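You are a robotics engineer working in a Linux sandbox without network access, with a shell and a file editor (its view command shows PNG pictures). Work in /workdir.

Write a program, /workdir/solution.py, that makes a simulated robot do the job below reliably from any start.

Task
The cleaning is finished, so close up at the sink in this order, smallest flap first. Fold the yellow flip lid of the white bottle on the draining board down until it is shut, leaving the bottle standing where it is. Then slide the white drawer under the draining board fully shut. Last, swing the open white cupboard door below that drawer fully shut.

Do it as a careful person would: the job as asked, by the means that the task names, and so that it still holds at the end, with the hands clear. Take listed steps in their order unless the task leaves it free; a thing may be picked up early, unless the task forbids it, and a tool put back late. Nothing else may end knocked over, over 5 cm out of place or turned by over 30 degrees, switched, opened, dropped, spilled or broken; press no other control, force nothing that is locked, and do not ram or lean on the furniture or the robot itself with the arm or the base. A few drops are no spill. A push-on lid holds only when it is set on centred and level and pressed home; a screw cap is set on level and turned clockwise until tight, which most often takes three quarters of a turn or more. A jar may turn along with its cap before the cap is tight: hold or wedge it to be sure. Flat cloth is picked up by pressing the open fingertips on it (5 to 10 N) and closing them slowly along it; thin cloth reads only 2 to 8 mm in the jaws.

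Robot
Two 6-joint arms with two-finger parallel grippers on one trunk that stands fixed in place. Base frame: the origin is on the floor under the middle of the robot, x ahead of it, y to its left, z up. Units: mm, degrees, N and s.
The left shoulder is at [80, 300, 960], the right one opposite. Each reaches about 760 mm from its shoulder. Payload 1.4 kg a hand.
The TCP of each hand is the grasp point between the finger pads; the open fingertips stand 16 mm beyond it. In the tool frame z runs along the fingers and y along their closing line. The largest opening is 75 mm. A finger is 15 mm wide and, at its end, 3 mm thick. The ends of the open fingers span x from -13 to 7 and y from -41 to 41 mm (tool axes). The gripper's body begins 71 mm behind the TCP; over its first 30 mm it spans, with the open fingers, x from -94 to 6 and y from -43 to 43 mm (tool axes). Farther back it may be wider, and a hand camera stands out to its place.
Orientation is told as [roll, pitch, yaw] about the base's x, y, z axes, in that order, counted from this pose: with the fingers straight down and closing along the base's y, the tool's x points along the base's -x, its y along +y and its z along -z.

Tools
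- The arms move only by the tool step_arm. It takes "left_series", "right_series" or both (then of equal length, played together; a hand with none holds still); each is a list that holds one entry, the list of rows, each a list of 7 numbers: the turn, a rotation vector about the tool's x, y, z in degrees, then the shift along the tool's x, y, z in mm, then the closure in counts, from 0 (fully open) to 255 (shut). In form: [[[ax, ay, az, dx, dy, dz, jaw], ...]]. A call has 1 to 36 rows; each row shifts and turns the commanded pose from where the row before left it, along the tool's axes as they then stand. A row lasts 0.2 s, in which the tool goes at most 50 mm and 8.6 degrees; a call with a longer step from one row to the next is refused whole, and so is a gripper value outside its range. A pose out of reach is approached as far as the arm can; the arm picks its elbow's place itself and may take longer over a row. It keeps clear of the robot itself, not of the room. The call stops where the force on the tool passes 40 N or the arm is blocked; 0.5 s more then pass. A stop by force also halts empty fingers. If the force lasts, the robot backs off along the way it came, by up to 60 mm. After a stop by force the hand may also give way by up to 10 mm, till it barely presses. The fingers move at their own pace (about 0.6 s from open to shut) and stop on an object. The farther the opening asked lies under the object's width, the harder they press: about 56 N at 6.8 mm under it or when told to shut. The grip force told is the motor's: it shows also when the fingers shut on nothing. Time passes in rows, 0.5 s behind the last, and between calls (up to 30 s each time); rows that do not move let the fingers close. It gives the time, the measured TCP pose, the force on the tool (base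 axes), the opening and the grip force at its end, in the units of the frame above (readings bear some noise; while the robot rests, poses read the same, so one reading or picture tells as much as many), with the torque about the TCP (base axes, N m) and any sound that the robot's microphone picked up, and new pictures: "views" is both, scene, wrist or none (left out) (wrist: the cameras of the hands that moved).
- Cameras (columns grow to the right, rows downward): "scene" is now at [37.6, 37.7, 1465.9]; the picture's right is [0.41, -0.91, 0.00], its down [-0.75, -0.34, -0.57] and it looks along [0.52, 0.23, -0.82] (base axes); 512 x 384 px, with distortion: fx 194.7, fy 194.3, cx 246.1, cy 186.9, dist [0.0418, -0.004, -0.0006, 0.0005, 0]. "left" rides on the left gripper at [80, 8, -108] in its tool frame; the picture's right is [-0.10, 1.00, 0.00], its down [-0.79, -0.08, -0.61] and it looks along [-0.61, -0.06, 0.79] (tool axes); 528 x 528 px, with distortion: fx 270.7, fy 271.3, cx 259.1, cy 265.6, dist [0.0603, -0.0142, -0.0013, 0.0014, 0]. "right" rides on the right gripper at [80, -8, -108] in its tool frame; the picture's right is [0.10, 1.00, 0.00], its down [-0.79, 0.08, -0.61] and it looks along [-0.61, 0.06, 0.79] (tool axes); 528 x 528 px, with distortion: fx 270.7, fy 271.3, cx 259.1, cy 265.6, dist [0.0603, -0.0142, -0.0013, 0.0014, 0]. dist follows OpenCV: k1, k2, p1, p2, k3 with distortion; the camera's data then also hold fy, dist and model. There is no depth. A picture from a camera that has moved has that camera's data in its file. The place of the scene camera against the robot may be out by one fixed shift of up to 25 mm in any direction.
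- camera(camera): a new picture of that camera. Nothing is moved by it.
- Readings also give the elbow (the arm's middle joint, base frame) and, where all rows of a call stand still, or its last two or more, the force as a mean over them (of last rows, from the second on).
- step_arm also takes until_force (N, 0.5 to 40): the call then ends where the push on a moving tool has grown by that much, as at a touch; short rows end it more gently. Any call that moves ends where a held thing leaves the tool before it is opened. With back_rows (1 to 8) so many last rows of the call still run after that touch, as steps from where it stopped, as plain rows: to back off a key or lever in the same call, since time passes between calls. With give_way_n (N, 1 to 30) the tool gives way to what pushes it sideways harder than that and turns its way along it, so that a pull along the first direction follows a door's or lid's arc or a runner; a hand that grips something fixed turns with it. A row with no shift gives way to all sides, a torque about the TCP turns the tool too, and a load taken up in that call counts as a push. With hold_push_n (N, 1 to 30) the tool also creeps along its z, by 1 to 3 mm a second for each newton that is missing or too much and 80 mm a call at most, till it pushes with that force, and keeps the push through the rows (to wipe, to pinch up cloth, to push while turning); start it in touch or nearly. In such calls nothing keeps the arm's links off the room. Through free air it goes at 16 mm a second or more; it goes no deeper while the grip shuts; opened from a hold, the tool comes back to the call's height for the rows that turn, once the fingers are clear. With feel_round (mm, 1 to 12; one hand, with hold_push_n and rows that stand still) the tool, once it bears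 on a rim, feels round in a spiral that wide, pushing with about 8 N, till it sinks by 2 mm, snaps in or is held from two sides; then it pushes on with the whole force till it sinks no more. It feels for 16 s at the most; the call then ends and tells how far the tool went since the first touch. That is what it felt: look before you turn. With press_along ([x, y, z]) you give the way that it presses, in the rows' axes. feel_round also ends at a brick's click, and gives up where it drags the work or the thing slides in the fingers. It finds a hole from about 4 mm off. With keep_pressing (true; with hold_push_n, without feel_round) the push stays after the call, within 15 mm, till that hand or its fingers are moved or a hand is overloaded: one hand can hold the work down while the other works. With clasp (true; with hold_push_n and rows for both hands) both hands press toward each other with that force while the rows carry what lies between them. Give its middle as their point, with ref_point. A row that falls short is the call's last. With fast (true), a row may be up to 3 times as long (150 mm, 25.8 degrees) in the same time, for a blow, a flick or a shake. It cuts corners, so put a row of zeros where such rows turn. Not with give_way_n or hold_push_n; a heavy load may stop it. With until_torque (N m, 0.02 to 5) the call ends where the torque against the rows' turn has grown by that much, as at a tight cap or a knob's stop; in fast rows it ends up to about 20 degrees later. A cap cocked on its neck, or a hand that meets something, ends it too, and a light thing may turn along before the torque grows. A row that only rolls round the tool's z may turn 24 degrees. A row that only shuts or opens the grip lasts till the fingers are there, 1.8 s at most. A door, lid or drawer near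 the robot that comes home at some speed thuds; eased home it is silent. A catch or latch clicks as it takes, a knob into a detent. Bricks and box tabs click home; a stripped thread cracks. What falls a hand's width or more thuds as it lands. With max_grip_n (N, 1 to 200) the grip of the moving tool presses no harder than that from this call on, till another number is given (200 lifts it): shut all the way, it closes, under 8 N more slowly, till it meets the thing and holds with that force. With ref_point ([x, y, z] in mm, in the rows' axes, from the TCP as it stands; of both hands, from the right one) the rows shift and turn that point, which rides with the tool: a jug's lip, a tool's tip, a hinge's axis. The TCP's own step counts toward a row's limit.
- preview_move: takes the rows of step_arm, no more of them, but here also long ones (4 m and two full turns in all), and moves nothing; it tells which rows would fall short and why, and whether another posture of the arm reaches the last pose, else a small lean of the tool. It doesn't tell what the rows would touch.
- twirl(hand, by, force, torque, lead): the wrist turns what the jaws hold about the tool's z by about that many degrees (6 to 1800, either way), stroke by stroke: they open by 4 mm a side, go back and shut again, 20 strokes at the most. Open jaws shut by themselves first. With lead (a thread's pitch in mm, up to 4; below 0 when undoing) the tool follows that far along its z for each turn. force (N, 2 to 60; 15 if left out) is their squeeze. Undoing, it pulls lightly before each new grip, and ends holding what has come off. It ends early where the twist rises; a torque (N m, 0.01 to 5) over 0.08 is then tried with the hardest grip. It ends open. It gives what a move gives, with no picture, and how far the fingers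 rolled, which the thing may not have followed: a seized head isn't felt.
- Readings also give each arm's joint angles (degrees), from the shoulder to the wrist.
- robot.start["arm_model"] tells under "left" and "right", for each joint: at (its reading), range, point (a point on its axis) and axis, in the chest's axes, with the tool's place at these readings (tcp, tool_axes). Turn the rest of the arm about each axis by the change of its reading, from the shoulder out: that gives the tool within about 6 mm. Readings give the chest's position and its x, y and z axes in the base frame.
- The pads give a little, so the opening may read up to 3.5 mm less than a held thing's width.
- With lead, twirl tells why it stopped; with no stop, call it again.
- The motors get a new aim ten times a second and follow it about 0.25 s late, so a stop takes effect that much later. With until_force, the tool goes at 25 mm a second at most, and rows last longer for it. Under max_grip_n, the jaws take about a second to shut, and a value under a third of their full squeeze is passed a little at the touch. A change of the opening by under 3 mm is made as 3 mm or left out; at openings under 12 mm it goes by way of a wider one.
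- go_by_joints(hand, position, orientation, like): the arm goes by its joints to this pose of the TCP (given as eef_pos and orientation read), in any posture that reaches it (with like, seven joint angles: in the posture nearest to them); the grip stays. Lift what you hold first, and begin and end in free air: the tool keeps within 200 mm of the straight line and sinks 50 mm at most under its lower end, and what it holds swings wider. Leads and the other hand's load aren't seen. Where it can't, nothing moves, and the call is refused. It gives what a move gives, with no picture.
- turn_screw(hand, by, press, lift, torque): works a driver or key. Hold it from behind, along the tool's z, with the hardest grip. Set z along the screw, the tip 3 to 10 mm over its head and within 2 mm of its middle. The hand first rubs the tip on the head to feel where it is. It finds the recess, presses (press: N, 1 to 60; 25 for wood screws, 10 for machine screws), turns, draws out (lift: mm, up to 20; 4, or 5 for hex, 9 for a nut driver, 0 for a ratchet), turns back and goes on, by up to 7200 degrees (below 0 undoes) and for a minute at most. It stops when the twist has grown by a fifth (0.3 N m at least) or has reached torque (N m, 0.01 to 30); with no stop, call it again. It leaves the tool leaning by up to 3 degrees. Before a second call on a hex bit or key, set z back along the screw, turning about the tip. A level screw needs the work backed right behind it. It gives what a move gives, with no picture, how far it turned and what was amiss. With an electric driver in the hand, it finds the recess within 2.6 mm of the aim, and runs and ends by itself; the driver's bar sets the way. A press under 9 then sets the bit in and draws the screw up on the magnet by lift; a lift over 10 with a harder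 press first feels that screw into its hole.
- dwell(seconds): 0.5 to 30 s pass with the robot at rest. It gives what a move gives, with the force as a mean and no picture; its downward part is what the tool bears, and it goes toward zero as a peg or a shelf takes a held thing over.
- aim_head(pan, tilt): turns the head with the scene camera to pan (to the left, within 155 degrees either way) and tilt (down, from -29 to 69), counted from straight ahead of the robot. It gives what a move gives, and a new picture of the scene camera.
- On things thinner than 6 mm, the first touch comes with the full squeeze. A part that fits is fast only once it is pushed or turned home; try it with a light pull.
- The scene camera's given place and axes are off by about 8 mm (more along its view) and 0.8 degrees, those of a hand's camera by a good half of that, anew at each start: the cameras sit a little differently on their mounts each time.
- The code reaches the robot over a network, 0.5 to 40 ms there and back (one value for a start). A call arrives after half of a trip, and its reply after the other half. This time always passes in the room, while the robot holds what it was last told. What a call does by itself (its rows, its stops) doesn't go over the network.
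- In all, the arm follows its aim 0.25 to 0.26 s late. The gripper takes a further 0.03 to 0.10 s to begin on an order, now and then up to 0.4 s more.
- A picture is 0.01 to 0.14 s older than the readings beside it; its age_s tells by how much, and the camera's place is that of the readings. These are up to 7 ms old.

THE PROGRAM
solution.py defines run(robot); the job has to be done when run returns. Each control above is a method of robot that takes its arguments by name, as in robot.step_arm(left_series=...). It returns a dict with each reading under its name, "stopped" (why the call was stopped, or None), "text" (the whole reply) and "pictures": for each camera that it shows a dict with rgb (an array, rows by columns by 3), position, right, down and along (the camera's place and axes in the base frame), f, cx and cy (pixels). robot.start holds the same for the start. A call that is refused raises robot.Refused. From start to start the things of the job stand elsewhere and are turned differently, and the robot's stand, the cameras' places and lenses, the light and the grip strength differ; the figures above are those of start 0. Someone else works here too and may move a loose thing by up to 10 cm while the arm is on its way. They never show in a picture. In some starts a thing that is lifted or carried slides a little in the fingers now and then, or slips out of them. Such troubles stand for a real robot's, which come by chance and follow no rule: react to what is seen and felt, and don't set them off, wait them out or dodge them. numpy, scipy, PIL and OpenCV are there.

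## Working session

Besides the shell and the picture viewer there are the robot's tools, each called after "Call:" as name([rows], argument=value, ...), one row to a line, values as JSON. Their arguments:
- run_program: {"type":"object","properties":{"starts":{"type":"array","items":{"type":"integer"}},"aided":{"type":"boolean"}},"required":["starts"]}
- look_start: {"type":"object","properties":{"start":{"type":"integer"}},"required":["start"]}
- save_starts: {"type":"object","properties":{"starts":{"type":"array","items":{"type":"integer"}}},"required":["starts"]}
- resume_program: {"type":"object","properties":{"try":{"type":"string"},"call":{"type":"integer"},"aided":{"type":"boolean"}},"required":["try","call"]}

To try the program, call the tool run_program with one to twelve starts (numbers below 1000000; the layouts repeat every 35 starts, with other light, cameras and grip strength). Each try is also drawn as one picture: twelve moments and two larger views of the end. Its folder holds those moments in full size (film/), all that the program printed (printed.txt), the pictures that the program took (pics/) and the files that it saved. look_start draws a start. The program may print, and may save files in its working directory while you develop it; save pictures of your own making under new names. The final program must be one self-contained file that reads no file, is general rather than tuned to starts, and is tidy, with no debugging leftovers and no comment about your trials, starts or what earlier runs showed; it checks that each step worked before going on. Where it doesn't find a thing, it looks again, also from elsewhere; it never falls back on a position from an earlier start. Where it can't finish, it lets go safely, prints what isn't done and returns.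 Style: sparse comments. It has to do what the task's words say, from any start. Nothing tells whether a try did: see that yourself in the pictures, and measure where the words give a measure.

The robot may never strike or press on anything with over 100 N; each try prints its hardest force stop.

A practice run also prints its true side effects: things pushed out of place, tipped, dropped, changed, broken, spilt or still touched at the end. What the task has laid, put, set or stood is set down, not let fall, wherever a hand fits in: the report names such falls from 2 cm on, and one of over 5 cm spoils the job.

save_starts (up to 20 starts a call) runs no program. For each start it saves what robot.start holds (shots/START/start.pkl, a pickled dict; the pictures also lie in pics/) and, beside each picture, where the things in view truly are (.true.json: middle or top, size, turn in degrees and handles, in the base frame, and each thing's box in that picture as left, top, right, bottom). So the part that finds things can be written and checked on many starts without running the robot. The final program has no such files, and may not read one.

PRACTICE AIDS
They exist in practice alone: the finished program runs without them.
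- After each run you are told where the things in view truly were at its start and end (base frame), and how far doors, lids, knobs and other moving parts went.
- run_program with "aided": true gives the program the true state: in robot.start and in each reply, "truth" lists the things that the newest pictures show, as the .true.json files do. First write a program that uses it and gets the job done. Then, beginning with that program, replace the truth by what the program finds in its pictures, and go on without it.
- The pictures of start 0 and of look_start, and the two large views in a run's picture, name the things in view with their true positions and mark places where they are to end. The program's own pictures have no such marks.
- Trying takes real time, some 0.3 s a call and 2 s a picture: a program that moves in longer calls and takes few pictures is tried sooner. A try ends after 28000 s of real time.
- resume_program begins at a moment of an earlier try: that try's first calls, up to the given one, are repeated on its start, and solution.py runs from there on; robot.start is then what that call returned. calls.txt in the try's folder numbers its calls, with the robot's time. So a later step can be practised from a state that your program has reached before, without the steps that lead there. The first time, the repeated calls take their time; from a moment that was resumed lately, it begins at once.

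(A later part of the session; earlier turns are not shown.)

Call:
run_program(starts=[2000,2001,2002,2003,2004,2005,2006,2007,2008,2009,2010,2011], aided=false)

```text
start 2000: the program ran to its end; ended at 108 s after 56 calls; force stops 0; side effects: none; picture: runs/034_start2000/film.png
truly, at the start (base frame, mm): cream cleaner flip lid middle [612.0, 503.0, 1085.0], turned to 100.0 degrees (shut 0.0, open 150.0); sink drawer middle [578.0, 384.0, 734.0], slid to 60.0 (shut 0.0, open 334.0); sink left door middle [457.0, 275.0, 390.0], turned to 20.0 degrees (shut 0.0, open 95.0); sink plug middle [433.0, 408.0, 719.0], turned -135.0 degrees; cream cleaner middle [593.0, 522.0, 962.0], turned -135.0 degrees; dish brush middle [695.0, 359.0, 724.0], turned -135.0 degrees; glass cleaner trigger middle [644.0, 653.0, 1016.0], turned to -0.0 degrees (shut 0.0, open 22.0)
truly, at the end (base frame, mm): cream cleaner flip lid middle [592.0, 522.0, 1069.0], turned to -0.0 degrees (shut 0.0, open 150.0); sink drawer middle [620.0, 426.0, 734.0], slid to 0.0 (shut 0.0, open 334.0); sink left door middle [513.0, 318.0, 390.0], turned to 0.0 degrees (shut 0.0, open 95.0); dresser right drawer middle [273.0, 781.0, 750.0], slid to 0.0 (shut 0.0, open 322.0); descaler spray middle [193.0, 873.0, 1000.0], turned -55.0 degrees; cream cleaner middle [593.0, 522.0, 962.0], turned -135.0 degrees
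truly, parts that move: cream cleaner flip lid turns from 0 (shut) to 150 (open) degrees: 100 at the start, -0 to 100 on the way, -0 at the end; sink drawer slides from 0 (shut) to 334 (open) mm: 60 at the start, -0 to 60 on the way, 0 at the end; sink left door turns from 0 (shut) to 95 (open) degrees: 20 at the start, 0 to 20 on the way, 0 at the end; glass cleaner trigger turns from 0 (shut) to 22 (open) degrees: -0 at the start, -0 to -0 on the way, -0 at the end; dresser right drawer slides from 0 (shut) to 322 (open) mm: 0 at the start, 0 to 0 on the way, 0 at the end; bike cleaner trigger turns from 0 (shut) to 22 (open) degrees: -0 at the start, -0 to -0 on the way, -0 at the end; chain oil button slides from 0 (shut) to 4 (open) mm: -0 at the start, -0 to -0 on the way, -0 at the end; sink middle door turns from 0 (shut) to 95 (open) degrees: 0 at the start, 0 to 0 on the way, 0 at the end
The lid, the drawer and the door are shut.

start 2001: the program ran to its end; ended at 111 s after 54 calls; force stops 0; side effects: none; picture: runs/034_start2001/film.png
truly, at the start (base frame, mm): cream cleaner flip lid middle [701.0, -103.0, 1085.0], turned to 100.0 degrees (shut 0.0, open 150.0); sink drawer middle [666.0, -154.0, 734.0], slid to 60.0 (shut 0.0, open 334.0); sink left door middle [558.0, -33.0, 390.0], turned to 20.0 degrees (shut 0.0, open 95.0); dish brush middle [642.0, -270.0, 724.0], turned 135.0 degrees; cream cleaner middle [721.0, -84.0, 962.0], turned 135.0 degrees; bike cleaner middle [795.0, -263.0, 1001.0], turned -145.0 degrees; chain oil middle [781.0, -435.0, 970.0], turned -145.0 degrees; sink middle door middle [314.0, -375.0, 467.0], turned to 0.0 degrees (shut 0.0, open 95.0); bike cleaner trigger middle [777.0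, -238.0, 1096.0], turned to -0.0 degrees (shut 0.0, open 22.0); sink plug middle [691.0, -9.0, 719.0], turned 135.0 degrees
truly, at the end (base frame, mm): cream cleaner flip lid middle [721.0, -84.0, 1069.0], turned to -0.0 degrees (shut 0.0, open 150.0); sink drawer middle [709.0, -196.0, 734.0], slid to 0.0 (shut 0.0, open 334.0); sink left door middle [600.0, -89.0, 390.0], turned to 0.0 degrees (shut 0.0, open 95.0); tap spout middle [394.0, -784.0, 1055.0], turned to 0.0 degrees (shut -65.0, open 15.0); hot tap middle [502.0, -762.0, 915.0], turned to -0.0 degrees (shut 0.0, open 120.0); cold tap middle [416.0, -848.0, 915.0], turned to 0.0 degrees (shut 0.0, open 120.0)
truly, parts that move: cream cleaner flip lid turns from 0 (shut) to 150 (open) degrees: 100 at the start, -0 to 100 on the way, -0 at the end; sink drawer slides from 0 (shut) to 334 (open) mm: 60 at the start, 0 to 60 on the way, 0 at the end; sink left door turns from 0 (shut) to 95 (open) degrees: 20 at the start, 0 to 20 on the way, 0 at the end; sink middle door turns from 0 (shut) to 95 (open) degrees: 0 at the start, 0 to 0 on the way, 0 at the end; bike cleaner trigger turns from 0 (shut) to 22 (open) degrees: -0 at the start, -0 to -0 on the way, -0 at the end; tap spout turns from -65 (shut) to 15 (open) degrees: 0 at the start, 0 to 0 on the way, 0 at the end; hot tap turns from 0 (shut) to 120 (open) degrees: -0 at the start, -0 to -0 on the way, -0 at the end; cold tap turns from 0 (shut) to 120 (open) degrees: 0 at the start, 0 to 0 on the way, 0 at the end
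The lid, the drawer and the door are shut.

start 2002: the program ran to its end; ended at 119 s after 61 calls; force stops 0; side effects: none; picture: runs/034_start2002/film.png
truly, at the start (base frame, mm): cream cleaner flip lid middle [520.0, 481.0, 1085.0], turned to 100.0 degrees (shut 0.0, open 150.0); sink drawer middle [507.0, 384.0, 734.0], slid to 60.0 (shut 0.0, open 334.0); sink left door middle [387.0, 275.0, 390.0], turned to 20.0 degrees (shut 0.0, open 95.0); sink plug middle [362.0, 408.0, 719.0], turned -135.0 degrees; cream cleaner middle [501.0, 501.0, 962.0], turned -135.0 degrees; dish brush middle [624.0, 359.0, 724.0], turned -135.0 degrees; glass cleaner trigger middle [552.0, 631.0, 1016.0], turned to -0.0 degrees (shut 0.0, open 22.0); glass cleaner middle [577.0, 649.0, 961.0], turned -55.0 degrees; bike cleaner middle [679.0, 575.0, 1001.0], turned -55.0 degrees; bike cleaner trigger middle [654.0, 557.0, 1096.0], turned to -0.0 degrees (shut 0.0, open 22.0); chain oil middle [788.0, 499.0, 970.0], turned -55.0 degrees
truly, at the end (base frame, mm): cream cleaner flip lid middle [500.0, 501.0, 1069.0], turned to -0.0 degrees (shut 0.0, open 150.0); sink drawer middle [550.0, 426.0, 734.0], slid to -0.0 (shut 0.0, open 334.0); sink left door middle [442.0, 318.0, 390.0], turned to -0.0 degrees (shut 0.0, open 95.0); cream cleaner middle [501.0, 501.0, 962.0], turned -135.0 degrees; descaler spray trigger middle [97.0, 856.0, 1062.0], turned to -0.0 degrees (shut 0.0, open 22.0); dresser right drawer middle [203.0, 781.0, 750.0], slid to 0.0 (shut 0.0, open 322.0); descaler spray middle [122.0, 873.0, 1000.0], turned -55.0 degrees; glass cleaner trigger middle [552.0, 631.0, 1016.0], turned to -0.0 degrees (shut 0.0, open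 22.0)
truly, parts that move: cream cleaner flip lid turns from 0 (shut) to 150 (open) degrees: 100 at the start, -0 to 100 on the way, -0 at the end; sink drawer slides from 0 (shut) to 334 (open) mm: 60 at the start, -0 to 60 on the way, -0 at the end; sink left door turns from 0 (shut) to 95 (open) degrees: 20 at the start, 0 to 20 on the way, -0 at the end; glass cleaner trigger turns from 0 (shut) to 22 (open) degrees: -0 at the start, -0 to -0 on the way, -0 at the end; bike cleaner trigger turns from 0 (shut) to 22 (open) degrees: -0 at the start, -0 to -0 on the way, -0 at the end; descaler spray trigger turns from 0 (shut) to 22 (open) degrees: -0 at the start, -0 to -0 on the way, -0 at the end; dresser right drawer slides from 0 (shut) to 322 (open) mm: 0 at the start, 0 to 0 on the way, 0 at the end; chain oil button slides from 0 (shut) to 4 (open) mm: -0 at the start, -0 to -0 on the way, -0 at the end
The lid, the drawer and the door are shut.

start 2003: the program ran to its end; ended at 110 s after 57 calls; force stops 0; side effects: none; picture: runs/034_start2003/film.png
truly, at the start (base frame, mm): cream cleaner flip lid middle [481.0, 513.0, 1085.0], turned to 100.0 degrees (shut 0.0, open 150.0); sink drawer middle [472.0, 419.0, 734.0], slid to 60.0 (shut 0.0, open 334.0); sink left door middle [351.0, 311.0, 390.0], turned to 20.0 degrees (shut 0.0, open 95.0); sink plug middle [327.0, 444.0, 719.0], turned -135.0 degrees; dish brush middle [589.0, 394.0, 724.0], turned -135.0 degrees; cream cleaner middle [462.0, 532.0, 962.0], turned -135.0 degrees; bike cleaner middle [640.0, 606.0, 1001.0], turned -55.0 degrees; glass cleaner middle [538.0, 681.0, 961.0], turned -55.0 degrees; bike cleaner trigger middle [615.0, 589.0, 1096.0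], turned to -0.0 degrees (shut 0.0, open 22.0); chain oil middle [753.0, 534.0, 970.0], turned -55.0 degrees
truly, at the end (base frame, mm): cream cleaner flip lid middle [461.0, 533.0, 1069.0], turned to -0.0 degrees (shut 0.0, open 150.0); sink drawer middle [514.0, 461.0, 734.0], slid to 0.0 (shut 0.0, open 334.0); sink left door middle [407.0, 353.0, 390.0], turned to 0.0 degrees (shut 0.0, open 95.0); cream cleaner middle [462.0, 532.0, 962.0], turned -135.0 degrees; glass cleaner trigger middle [513.0, 663.0, 1016.0], turned to -0.0 degrees (shut 0.0, open 22.0); dresser right drawer middle [167.0, 816.0, 750.0], slid to 0.0 (shut 0.0, open 322.0); glass cleaner middle [538.0, 681.0, 961.0], turned -55.0 degrees; descaler spray middle [87.0, 908.0, 1000.0], turned -55.0 degrees
truly, parts that move: cream cleaner flip lid turns from 0 (shut) to 150 (open) degrees: 100 at the start, -0 to 100 on the way, -0 at the end; sink drawer slides from 0 (shut) to 334 (open) mm: 60 at the start, -0 to 60 on the way, 0 at the end; sink left door turns from 0 (shut) to 95 (open) degrees: 20 at the start, 0 to 20 on the way, 0 at the end; bike cleaner trigger turns from 0 (shut) to 22 (open) degrees: -0 at the start, -0 to -0 on the way, -0 at the end; dresser right drawer slides from 0 (shut) to 322 (open) mm: 0 at the start, 0 to 0 on the way, 0 at the end; glass cleaner trigger turns from 0 (shut) to 22 (open) degrees: -0 at the start, -0 to -0 on the way, -0 at the end; chain oil button slides from 0 (shut) to 4 (open) mm: -0 at the start, -0 to -0 on the way, -0 at the end; sink middle door turns from 0 (shut) to 95 (open) degrees: 0 at the start, 0 to 0 on the way, 0 at the end
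The lid, the drawer and the door are shut.

start 2004: the program ran to its end; ended at 134 s after 72 calls; force stops 0; side effects: none; picture: runs/034_start2004/film.png
truly, at the start (base frame, mm): cream cleaner flip lid middle [729.0, 173.0, 1085.0], turned to 100.0 degrees (shut 0.0, open 150.0); sink drawer middle [630.0, 113.0, 734.0], slid to 60.0 (shut 0.0, open 334.0); sink left door middle [468.0, 121.0, 390.0], turned to 20.0 degrees (shut 0.0, open 95.0); cream cleaner middle [729.0, 200.0, 962.0], turned -180.0 degrees; dish brush middle [695.0, 12.0, 724.0], turned -180.0 degrees; sink middle door middle [537.0, -293.0, 467.0], turned to 0.0 degrees (shut 0.0, open 95.0); dresser right drawer middle [695.0, 609.0, 750.0], slid to 0.0 (shut 0.0, open 322.0)
truly, at the end (base frame, mm): cream cleaner flip lid middle [729.0, 200.0, 1069.0], turned to -0.0 degrees (shut 0.0, open 150.0); sink drawer middle [690.0, 113.0, 734.0], slid to -0.0 (shut 0.0, open 334.0); sink left door middle [537.0, 112.0, 390.0], turned to 0.0 degrees (shut 0.0, open 95.0)
truly, parts that move: cream cleaner flip lid turns from 0 (shut) to 150 (open) degrees: 100 at the start, -0 to 100 on the way, -0 at the end; sink drawer slides from 0 (shut) to 334 (open) mm: 60 at the start, -0 to 60 on the way, -0 at the end; sink left door turns from 0 (shut) to 95 (open) degrees: 20 at the start, 0 to 20 on the way, 0 at the end; sink middle door turns from 0 (shut) to 95 (open) degrees: 0 at the start, 0 to 0 on the way, 0 at the end; dresser right drawer slides from 0 (shut) to 322 (open) mm: 0 at the start, 0 to 0 on the way, 0 at the end; bike cleaner trigger turns from 0 (shut) to 22 (open) degrees: -0 at the start, -0 to -0 on the way, -0 at the end;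 glass cleaner trigger turns from 0 (shut) to 22 (open) degrees: -0 at the start, -0 to -0 on the way, -0 at the end; chain oil button slides from 0 (shut) to 4 (open) mm: -0 at the start, -0 to -0 on the way, -0 at the end
The lid, the drawer and the door are shut.

start 2005: the program ran to its end; ended at 150 s after 70 calls; force stops 0; side effects: none; picture: runs/034_start2005/film.png
truly, at the start (base frame, mm): cream cleaner flip lid middle [761.0, -115.0, 1085.0], turned to 100.0 degrees (shut 0.0, open 150.0); sink drawer middle [666.0, -154.0, 734.0], slid to 60.0 (shut 0.0, open 334.0); sink left door middle [558.0, -33.0, 390.0], turned to 20.0 degrees (shut 0.0, open 95.0); dish brush middle [642.0, -270.0, 724.0], turned 135.0 degrees; chain oil middle [781.0, -435.0, 970.0], turned -145.0 degrees; sink middle door middle [314.0, -375.0, 467.0], turned to 0.0 degrees (shut 0.0, open 95.0); cream cleaner middle [781.0, -96.0, 962.0], turned 135.0 degrees; sink plug middle [691.0, -9.0, 719.0], turned 135.0 degrees
truly, at the end (base frame, mm): cream cleaner flip lid middle [781.0, -96.0, 1069.0], turned to -0.0 degrees (shut 0.0, open 150.0); sink drawer middle [709.0, -196.0, 734.0], slid to -0.0 (shut 0.0, open 334.0); sink left door middle [600.0, -89.0, 390.0], turned to -0.0 degrees (shut 0.0, open 95.0); tap spout middle [394.0, -784.0, 1055.0], turned to 0.0 degrees (shut -65.0, open 15.0); hot tap middle [502.0, -762.0, 915.0], turned to -0.0 degrees (shut 0.0, open 120.0); cold tap middle [416.0, -848.0, 915.0], turned to 0.0 degrees (shut 0.0, open 120.0)
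truly, parts that move: cream cleaner flip lid turns from 0 (shut) to 150 (open) degrees: 100 at the start, -0 to 100 on the way, -0 at the end; sink drawer slides from 0 (shut) to 334 (open) mm: 60 at the start, -0 to 60 on the way, -0 at the end; sink left door turns from 0 (shut) to 95 (open) degrees: 20 at the start, 0 to 20 on the way, -0 at the end; sink middle door turns from 0 (shut) to 95 (open) degrees: 0 at the start, 0 to 0 on the way, 0 at the end; hot tap turns from 0 (shut) to 120 (open) degrees: -0 at the start, -0 to -0 on the way, -0 at the end; tap spout turns from -65 (shut) to 15 (open) degrees: 0 at the start, 0 to 0 on the way, 0 at the end; cold tap turns from 0 (shut) to 120 (open) degrees: 0 at the start, 0 to 0 on the way, 0 at the end; bike cleaner trigger turns from 0 (shut) to 22 (open) degrees: -0 at the start, -0 to -0 on the way, -0 at the end
The lid, the drawer and the door are shut.

start 2006: the program ran to its end; ended at 130 s after 70 calls; force stops 0; side effects: none; picture: runs/034_start2006/film.png
truly, at the start (base frame, mm): sink drawer middle [507.0, 384.0, 734.0], slid to 60.0 (shut 0.0, open 334.0); sink left door middle [387.0, 275.0, 390.0], turned to 20.0 degrees (shut 0.0, open 95.0); sink plug middle [362.0, 408.0, 719.0], turned -135.0 degrees; cream cleaner middle [443.0, 505.0, 962.0], turned -135.0 degrees; dish brush middle [624.0, 359.0, 724.0], turned -135.0 degrees; bike cleaner middle [621.0, 579.0, 1001.0], turned -55.0 degrees; glass cleaner middle [519.0, 653.0, 961.0], turned -55.0 degrees; bike cleaner trigger middle [596.0, 561.0, 1096.0], turned to -0.0 degrees (shut 0.0, open 22.0); chain oil middle [788.0, 499.0, 970.0], turned -55.0 degrees
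truly, at the end (base frame, mm): cream cleaner flip lid middle [442.0, 505.0, 1069.0], turned to -0.0 degrees (shut 0.0, open 150.0); sink drawer middle [550.0, 426.0, 734.0], slid to -0.0 (shut 0.0, open 334.0); sink left door middle [442.0, 318.0, 390.0], turned to 0.0 degrees (shut 0.0, open 95.0); cream cleaner middle [443.0, 505.0, 962.0], turned -135.0 degrees; glass cleaner trigger middle [494.0, 636.0, 1016.0], turned to -0.0 degrees (shut 0.0, open 22.0); dresser right drawer middle [203.0, 781.0, 750.0], slid to 0.0 (shut 0.0, open 322.0); glass cleaner middle [519.0, 653.0, 961.0], turned -55.0 degrees; bike cleaner trigger middle [596.0, 561.0, 1096.0], turned to -0.0 degrees (shut 0.0, open 22.0); steel pot lid middle [442.0, 831.0, 911.0], turned -135.0 degrees
truly, parts that move: sink drawer slides from 0 (shut) to 334 (open) mm: 60 at the start, -0 to 60 on the way, -0 at the end; sink left door turns from 0 (shut) to 95 (open) degrees: 20 at the start, 0 to 20 on the way, 0 at the end; bike cleaner trigger turns from 0 (shut) to 22 (open) degrees: -0 at the start, -0 to -0 on the way, -0 at the end; dresser right drawer slides from 0 (shut) to 322 (open) mm: 0 at the start, 0 to 0 on the way, 0 at the end; cream cleaner flip lid turns from 0 (shut) to 150 (open) degrees: 100 at the start, -0 to 100 on the way, -0 at the end; glass cleaner trigger turns from 0 (shut) to 22 (open) degrees: -0 at the start, -0 to -0 on the way, -0 at the end; chain oil button slides from 0 (shut) to 4 (open) mm: -0 at the start, -0 to -0 on the way, -0 at the end; sink middle door turns from 0 (shut) to 95 (open) degrees: 0 at the start, 0 to 0 on the way, 0 at the end
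The lid, the drawer and the door are shut.

start 2007: the program ran to its end; ended at 118 s after 60 calls; force stops 0; side effects: none; picture: runs/034_start2007/film.png
truly, at the start (base frame, mm): cream cleaner flip lid middle [783.0, 223.0, 1085.0], turned to 100.0 degrees (shut 0.0, open 150.0); sink drawer middle [780.0, 163.0, 734.0], slid to 60.0 (shut 0.0, open 334.0); sink left door middle [618.0, 171.0, 390.0], turned to 20.0 degrees (shut 0.0, open 95.0); cream cleaner middle [783.0, 250.0, 962.0], turned -180.0 degrees
truly, at the end (base frame, mm): cream cleaner flip lid middle [783.0, 250.0, 1069.0], turned to -0.0 degrees (shut 0.0, open 150.0); sink drawer middle [840.0, 163.0, 734.0], slid to 0.0 (shut 0.0, open 334.0); sink left door middle [687.0, 162.0, 390.0], turned to 0.0 degrees (shut 0.0, open 95.0)
truly, parts that move: cream cleaner flip lid turns from 0 (shut) to 150 (open) degrees: 100 at the start, -0 to 100 on the way, -0 at the end; sink drawer slides from 0 (shut) to 334 (open) mm: 60 at the start, -0 to 60 on the way, 0 at the end; sink left door turns from 0 (shut) to 95 (open) degrees: 20 at the start, 0 to 20 on the way, 0 at the end; glass cleaner trigger turns from 0 (shut) to 22 (open) degrees: -0 at the start, -0 to -0 on the way, -0 at the end; bike cleaner trigger turns from 0 (shut) to 22 (open) degrees: -0 at the start, -0 to -0 on the way, -0 at the end; chain oil button slides from 0 (shut) to 4 (open) mm: -0 at the start, -0 to -0 on the way, -0 at the end; sink middle door turns from 0 (shut) to 95 (open) degrees: 0 at the start, 0 to 0 on the way, 0 at the end
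The lid, the drawer and the door are shut.

start 2008: the program ran to its end; ended at 128 s after 65 calls; force stops 0; side effects: none; picture: runs/034_start2008/film.png
truly, at the start (base frame, mm): cream cleaner flip lid middle [702.0, 73.0, 1085.0], turned to 100.0 degrees (shut 0.0, open 150.0); sink drawer middle [630.0, 13.0, 734.0], slid to 60.0 (shut 0.0, open 334.0); sink left door middle [468.0, 21.0, 390.0], turned to 20.0 degrees (shut 0.0, open 95.0); cream cleaner middle [702.0, 100.0, 962.0], turned -180.0 degrees; dish brush middle [695.0, -88.0, 724.0], turned -180.0 degrees; dresser right drawer middle [695.0, 509.0, 750.0], slid to 0.0 (shut 0.0, open 322.0); sink middle door middle [537.0, -393.0, 467.0], turned to 0.0 degrees (shut 0.0, open 95.0)
truly, at the end (base frame, mm): cream cleaner flip lid middle [702.0, 100.0, 1069.0], turned to -0.0 degrees (shut 0.0, open 150.0); sink drawer middle [690.0, 13.0, 734.0], slid to -0.0 (shut 0.0, open 334.0); sink left door middle [537.0, 12.0, 390.0], turned to -0.0 degrees (shut 0.0, open 95.0)
truly, parts that move: cream cleaner flip lid turns from 0 (shut) to 150 (open) degrees: 100 at the start, -0 to 100 on the way, -0 at the end; sink drawer slides from 0 (shut) to 334 (open) mm: 60 at the start, -0 to 60 on the way, -0 at the end; sink left door turns from 0 (shut) to 95 (open) degrees: 20 at the start, 0 to 20 on the way, -0 at the end; dresser right drawer slides from 0 (shut) to 322 (open) mm: 0 at the start, 0 to 0 on the way, 0 at the end; sink middle door turns from 0 (shut) to 95 (open) degrees: 0 at the start, 0 to 0 on the way, 0 at the end; bike cleaner trigger turns from 0 (shut) to 22 (open) degrees: -0 at the start, -0 to -0 on the way, -0 at the end; glass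 cleaner trigger turns from 0 (shut) to 22 (open) degrees: -0 at the start, -0 to -0 on the way, -0 at the end; chain oil button slides from 0 (shut) to 4 (open) mm: -0 at the start, -0 to -0 on the way, -0 at the end
The lid, the drawer and the door are shut.

start 2009: the program ran to its end; ended at 129 s after 67 calls; force stops 0; side effects: none; picture: runs/034_start2009/film.png
truly, at the start (base frame, mm): cream cleaner flip lid middle [468.0, 479.0, 1085.0], turned to 100.0 degrees (shut 0.0, open 150.0); sink drawer middle [507.0, 384.0, 734.0], slid to 60.0 (shut 0.0, open 334.0); sink left door middle [387.0, 275.0, 390.0], turned to 20.0 degrees (shut 0.0, open 95.0); sink plug middle [362.0, 408.0, 719.0], turned -135.0 degrees; cream cleaner middle [449.0, 499.0, 962.0], turned -135.0 degrees; dish brush middle [624.0, 359.0, 724.0], turned -135.0 degrees; bike cleaner middle [628.0, 573.0, 1001.0], turned -55.0 degrees; glass cleaner middle [525.0, 647.0, 961.0], turned -55.0 degrees; bike cleaner trigger middle [603.0, 555.0, 1096.0], turned to -0.0 degrees (shut 0.0, open 22.0); chain oil middle [788.0, 499.0, 970.0], turned -55.0 degrees
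truly, at the end (base frame, mm): cream cleaner flip lid middle [449.0, 499.0, 1069.0], turned to -0.0 degrees (shut 0.0, open 150.0); sink drawer middle [550.0, 426.0, 734.0], slid to 0.0 (shut 0.0, open 334.0); sink left door middle [442.0, 318.0, 390.0], turned to 0.0 degrees (shut 0.0, open 95.0); cream cleaner middle [449.0, 499.0, 962.0], turned -135.0 degrees; glass cleaner trigger middle [500.0, 629.0, 1016.0], turned to -0.0 degrees (shut 0.0, open 22.0); descaler spray trigger middle [97.0, 856.0, 1062.0], turned to -0.0 degrees (shut 0.0, open 22.0); dresser right drawer middle [203.0, 781.0, 750.0], slid to 0.0 (shut 0.0, open 322.0); descaler spray middle [122.0, 873.0, 1000.0], turned -55.0 degrees; glass cleaner middle [525.0, 647.0, 961.0], turned -55.0 degrees; steel pot lid middle [442.0, 831.0, 911.0], turned -135.0 degrees
truly, parts that move: cream cleaner flip lid turns from 0 (shut) to 150 (open) degrees: 100 at the start, -0 to 100 on the way, -0 at the end; sink drawer slides from 0 (shut) to 334 (open) mm: 60 at the start, 0 to 60 on the way, 0 at the end; sink left door turns from 0 (shut) to 95 (open) degrees: 20 at the start, 0 to 20 on the way, 0 at the end; bike cleaner trigger turns from 0 (shut) to 22 (open) degrees: -0 at the start, -0 to -0 on the way, -0 at the end; descaler spray trigger turns from 0 (shut) to 22 (open) degrees: -0 at the start, -0 to -0 on the way, -0 at the end; dresser right drawer slides from 0 (shut) to 322 (open) mm: 0 at the start, 0 to 0 on the way, 0 at the end; glass cleaner trigger turns from 0 (shut) to 22 (open) degrees: -0 at the start, -0 to -0 on the way, -0 at the end; chain oil button slides from 0 (shut) to 4 (open) mm: -0 at the start, -0 to -0 on the way, -0 at the end
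The lid, the drawer and the door are shut.

start 2010: the program ran to its end; ended at 113 s after 58 calls; force stops 0; side effects: none; picture: runs/034_start2010/film.png
truly, at the start (base frame, mm): cream cleaner flip lid middle [675.0, 123.0, 1085.0], turned to 100.0 degrees (shut 0.0, open 150.0); sink drawer middle [680.0, 63.0, 734.0], slid to 60.0 (shut 0.0, open 334.0); sink left door middle [518.0, 71.0, 390.0], turned to 20.0 degrees (shut 0.0, open 95.0); cream cleaner middle [675.0, 150.0, 962.0], turned -180.0 degrees; nail brush middle [745.0, 163.0, 721.0], turned -90.0 degrees; glass cleaner trigger middle [804.0, 206.0, 1016.0], turned to -0.0 degrees (shut 0.0, open 22.0); dish brush middle [745.0, -38.0, 724.0], turned -180.0 degrees
truly, at the end (base frame, mm): cream cleaner flip lid middle [675.0, 150.0, 1069.0], turned to -0.0 degrees (shut 0.0, open 150.0); sink drawer middle [740.0, 63.0, 734.0], slid to 0.0 (shut 0.0, open 334.0); sink left door middle [587.0, 62.0, 390.0], turned to 0.0 degrees (shut 0.0, open 95.0)
truly, parts that move: cream cleaner flip lid turns from 0 (shut) to 150 (open) degrees: 100 at the start, -0 to 100 on the way, -0 at the end; sink drawer slides from 0 (shut) to 334 (open) mm: 60 at the start, 0 to 60 on the way, 0 at the end; sink left door turns from 0 (shut) to 95 (open) degrees: 20 at the start, 0 to 20 on the way, 0 at the end; glass cleaner trigger turns from 0 (shut) to 22 (open) degrees: -0 at the start, -0 to -0 on the way, -0 at the end; bike cleaner trigger turns from 0 (shut) to 22 (open) degrees: -0 at the start, -0 to -0 on the way, -0 at the end; chain oil button slides from 0 (shut) to 4 (open) mm: -0 at the start, -0 to -0 on the way, -0 at the end; sink middle door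 turns from 0 (shut) to 95 (open) degrees: 0 at the start, 0 to 0 on the way, 0 at the end
The lid, the drawer and the door are shut.

start 2011: the program ran to its end; ended at 112 s after 60 calls; force stops 0; side effects: none; picture: runs/034_start2011/film.png
truly, at the start (base frame, mm): cream cleaner flip lid middle [583.0, 474.0, 1085.0], turned to 100.0 degrees (shut 0.0, open 150.0); sink drawer middle [578.0, 384.0, 734.0], slid to 60.0 (shut 0.0, open 334.0); sink left door middle [457.0, 275.0, 390.0], turned to 20.0 degrees (shut 0.0, open 95.0); sink plug middle [433.0, 408.0, 719.0], turned -135.0 degrees; cream cleaner middle [564.0, 493.0, 962.0], turned -135.0 degrees; dish brush middle [695.0, 359.0, 724.0], turned -135.0 degrees; glass cleaner trigger middle [615.0, 624.0, 1016.0], turned to -0.0 degrees (shut 0.0, open 22.0); glass cleaner middle [640.0, 641.0, 961.0], turned -55.0 degrees
truly, at the end (base frame, mm): cream cleaner flip lid middle [563.0, 493.0, 1069.0], turned to -0.0 degrees (shut 0.0, open 150.0); sink drawer middle [620.0, 426.0, 734.0], slid to 0.0 (shut 0.0, open 334.0); sink left door middle [513.0, 318.0, 390.0], turned to -0.0 degrees (shut 0.0, open 95.0); descaler spray middle [193.0, 873.0, 1000.0], turned -55.0 degrees; dresser right drawer middle [273.0, 781.0, 750.0], slid to 0.0 (shut 0.0, open 322.0); cream cleaner middle [564.0, 493.0, 962.0], turned -135.0 degrees
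truly, parts that move: cream cleaner flip lid turns from 0 (shut) to 150 (open) degrees: 100 at the start, -0 to 100 on the way, -0 at the end; sink drawer slides from 0 (shut) to 334 (open) mm: 60 at the start, -0 to 60 on the way, 0 at the end; sink left door turns from 0 (shut) to 95 (open) degrees: 20 at the start, 0 to 20 on the way, -0 at the end; glass cleaner trigger turns from 0 (shut) to 22 (open) degrees: -0 at the start, -0 to -0 on the way, -0 at the end; dresser right drawer slides from 0 (shut) to 322 (open) mm: 0 at the start, 0 to 0 on the way, 0 at the end; bike cleaner trigger turns from 0 (shut) to 22 (open) degrees: -0 at the start, -0 to -0 on the way, -0 at the end; chain oil button slides from 0 (shut) to 4 (open) mm: -0 at the start, -0 to -0 on the way, -0 at the end; sink middle door turns from 0 (shut) to 95 (open) degrees: 0 at the start, 0 to 0 on the way, 0 at the end
The lid, the drawer and the door are shut.
```

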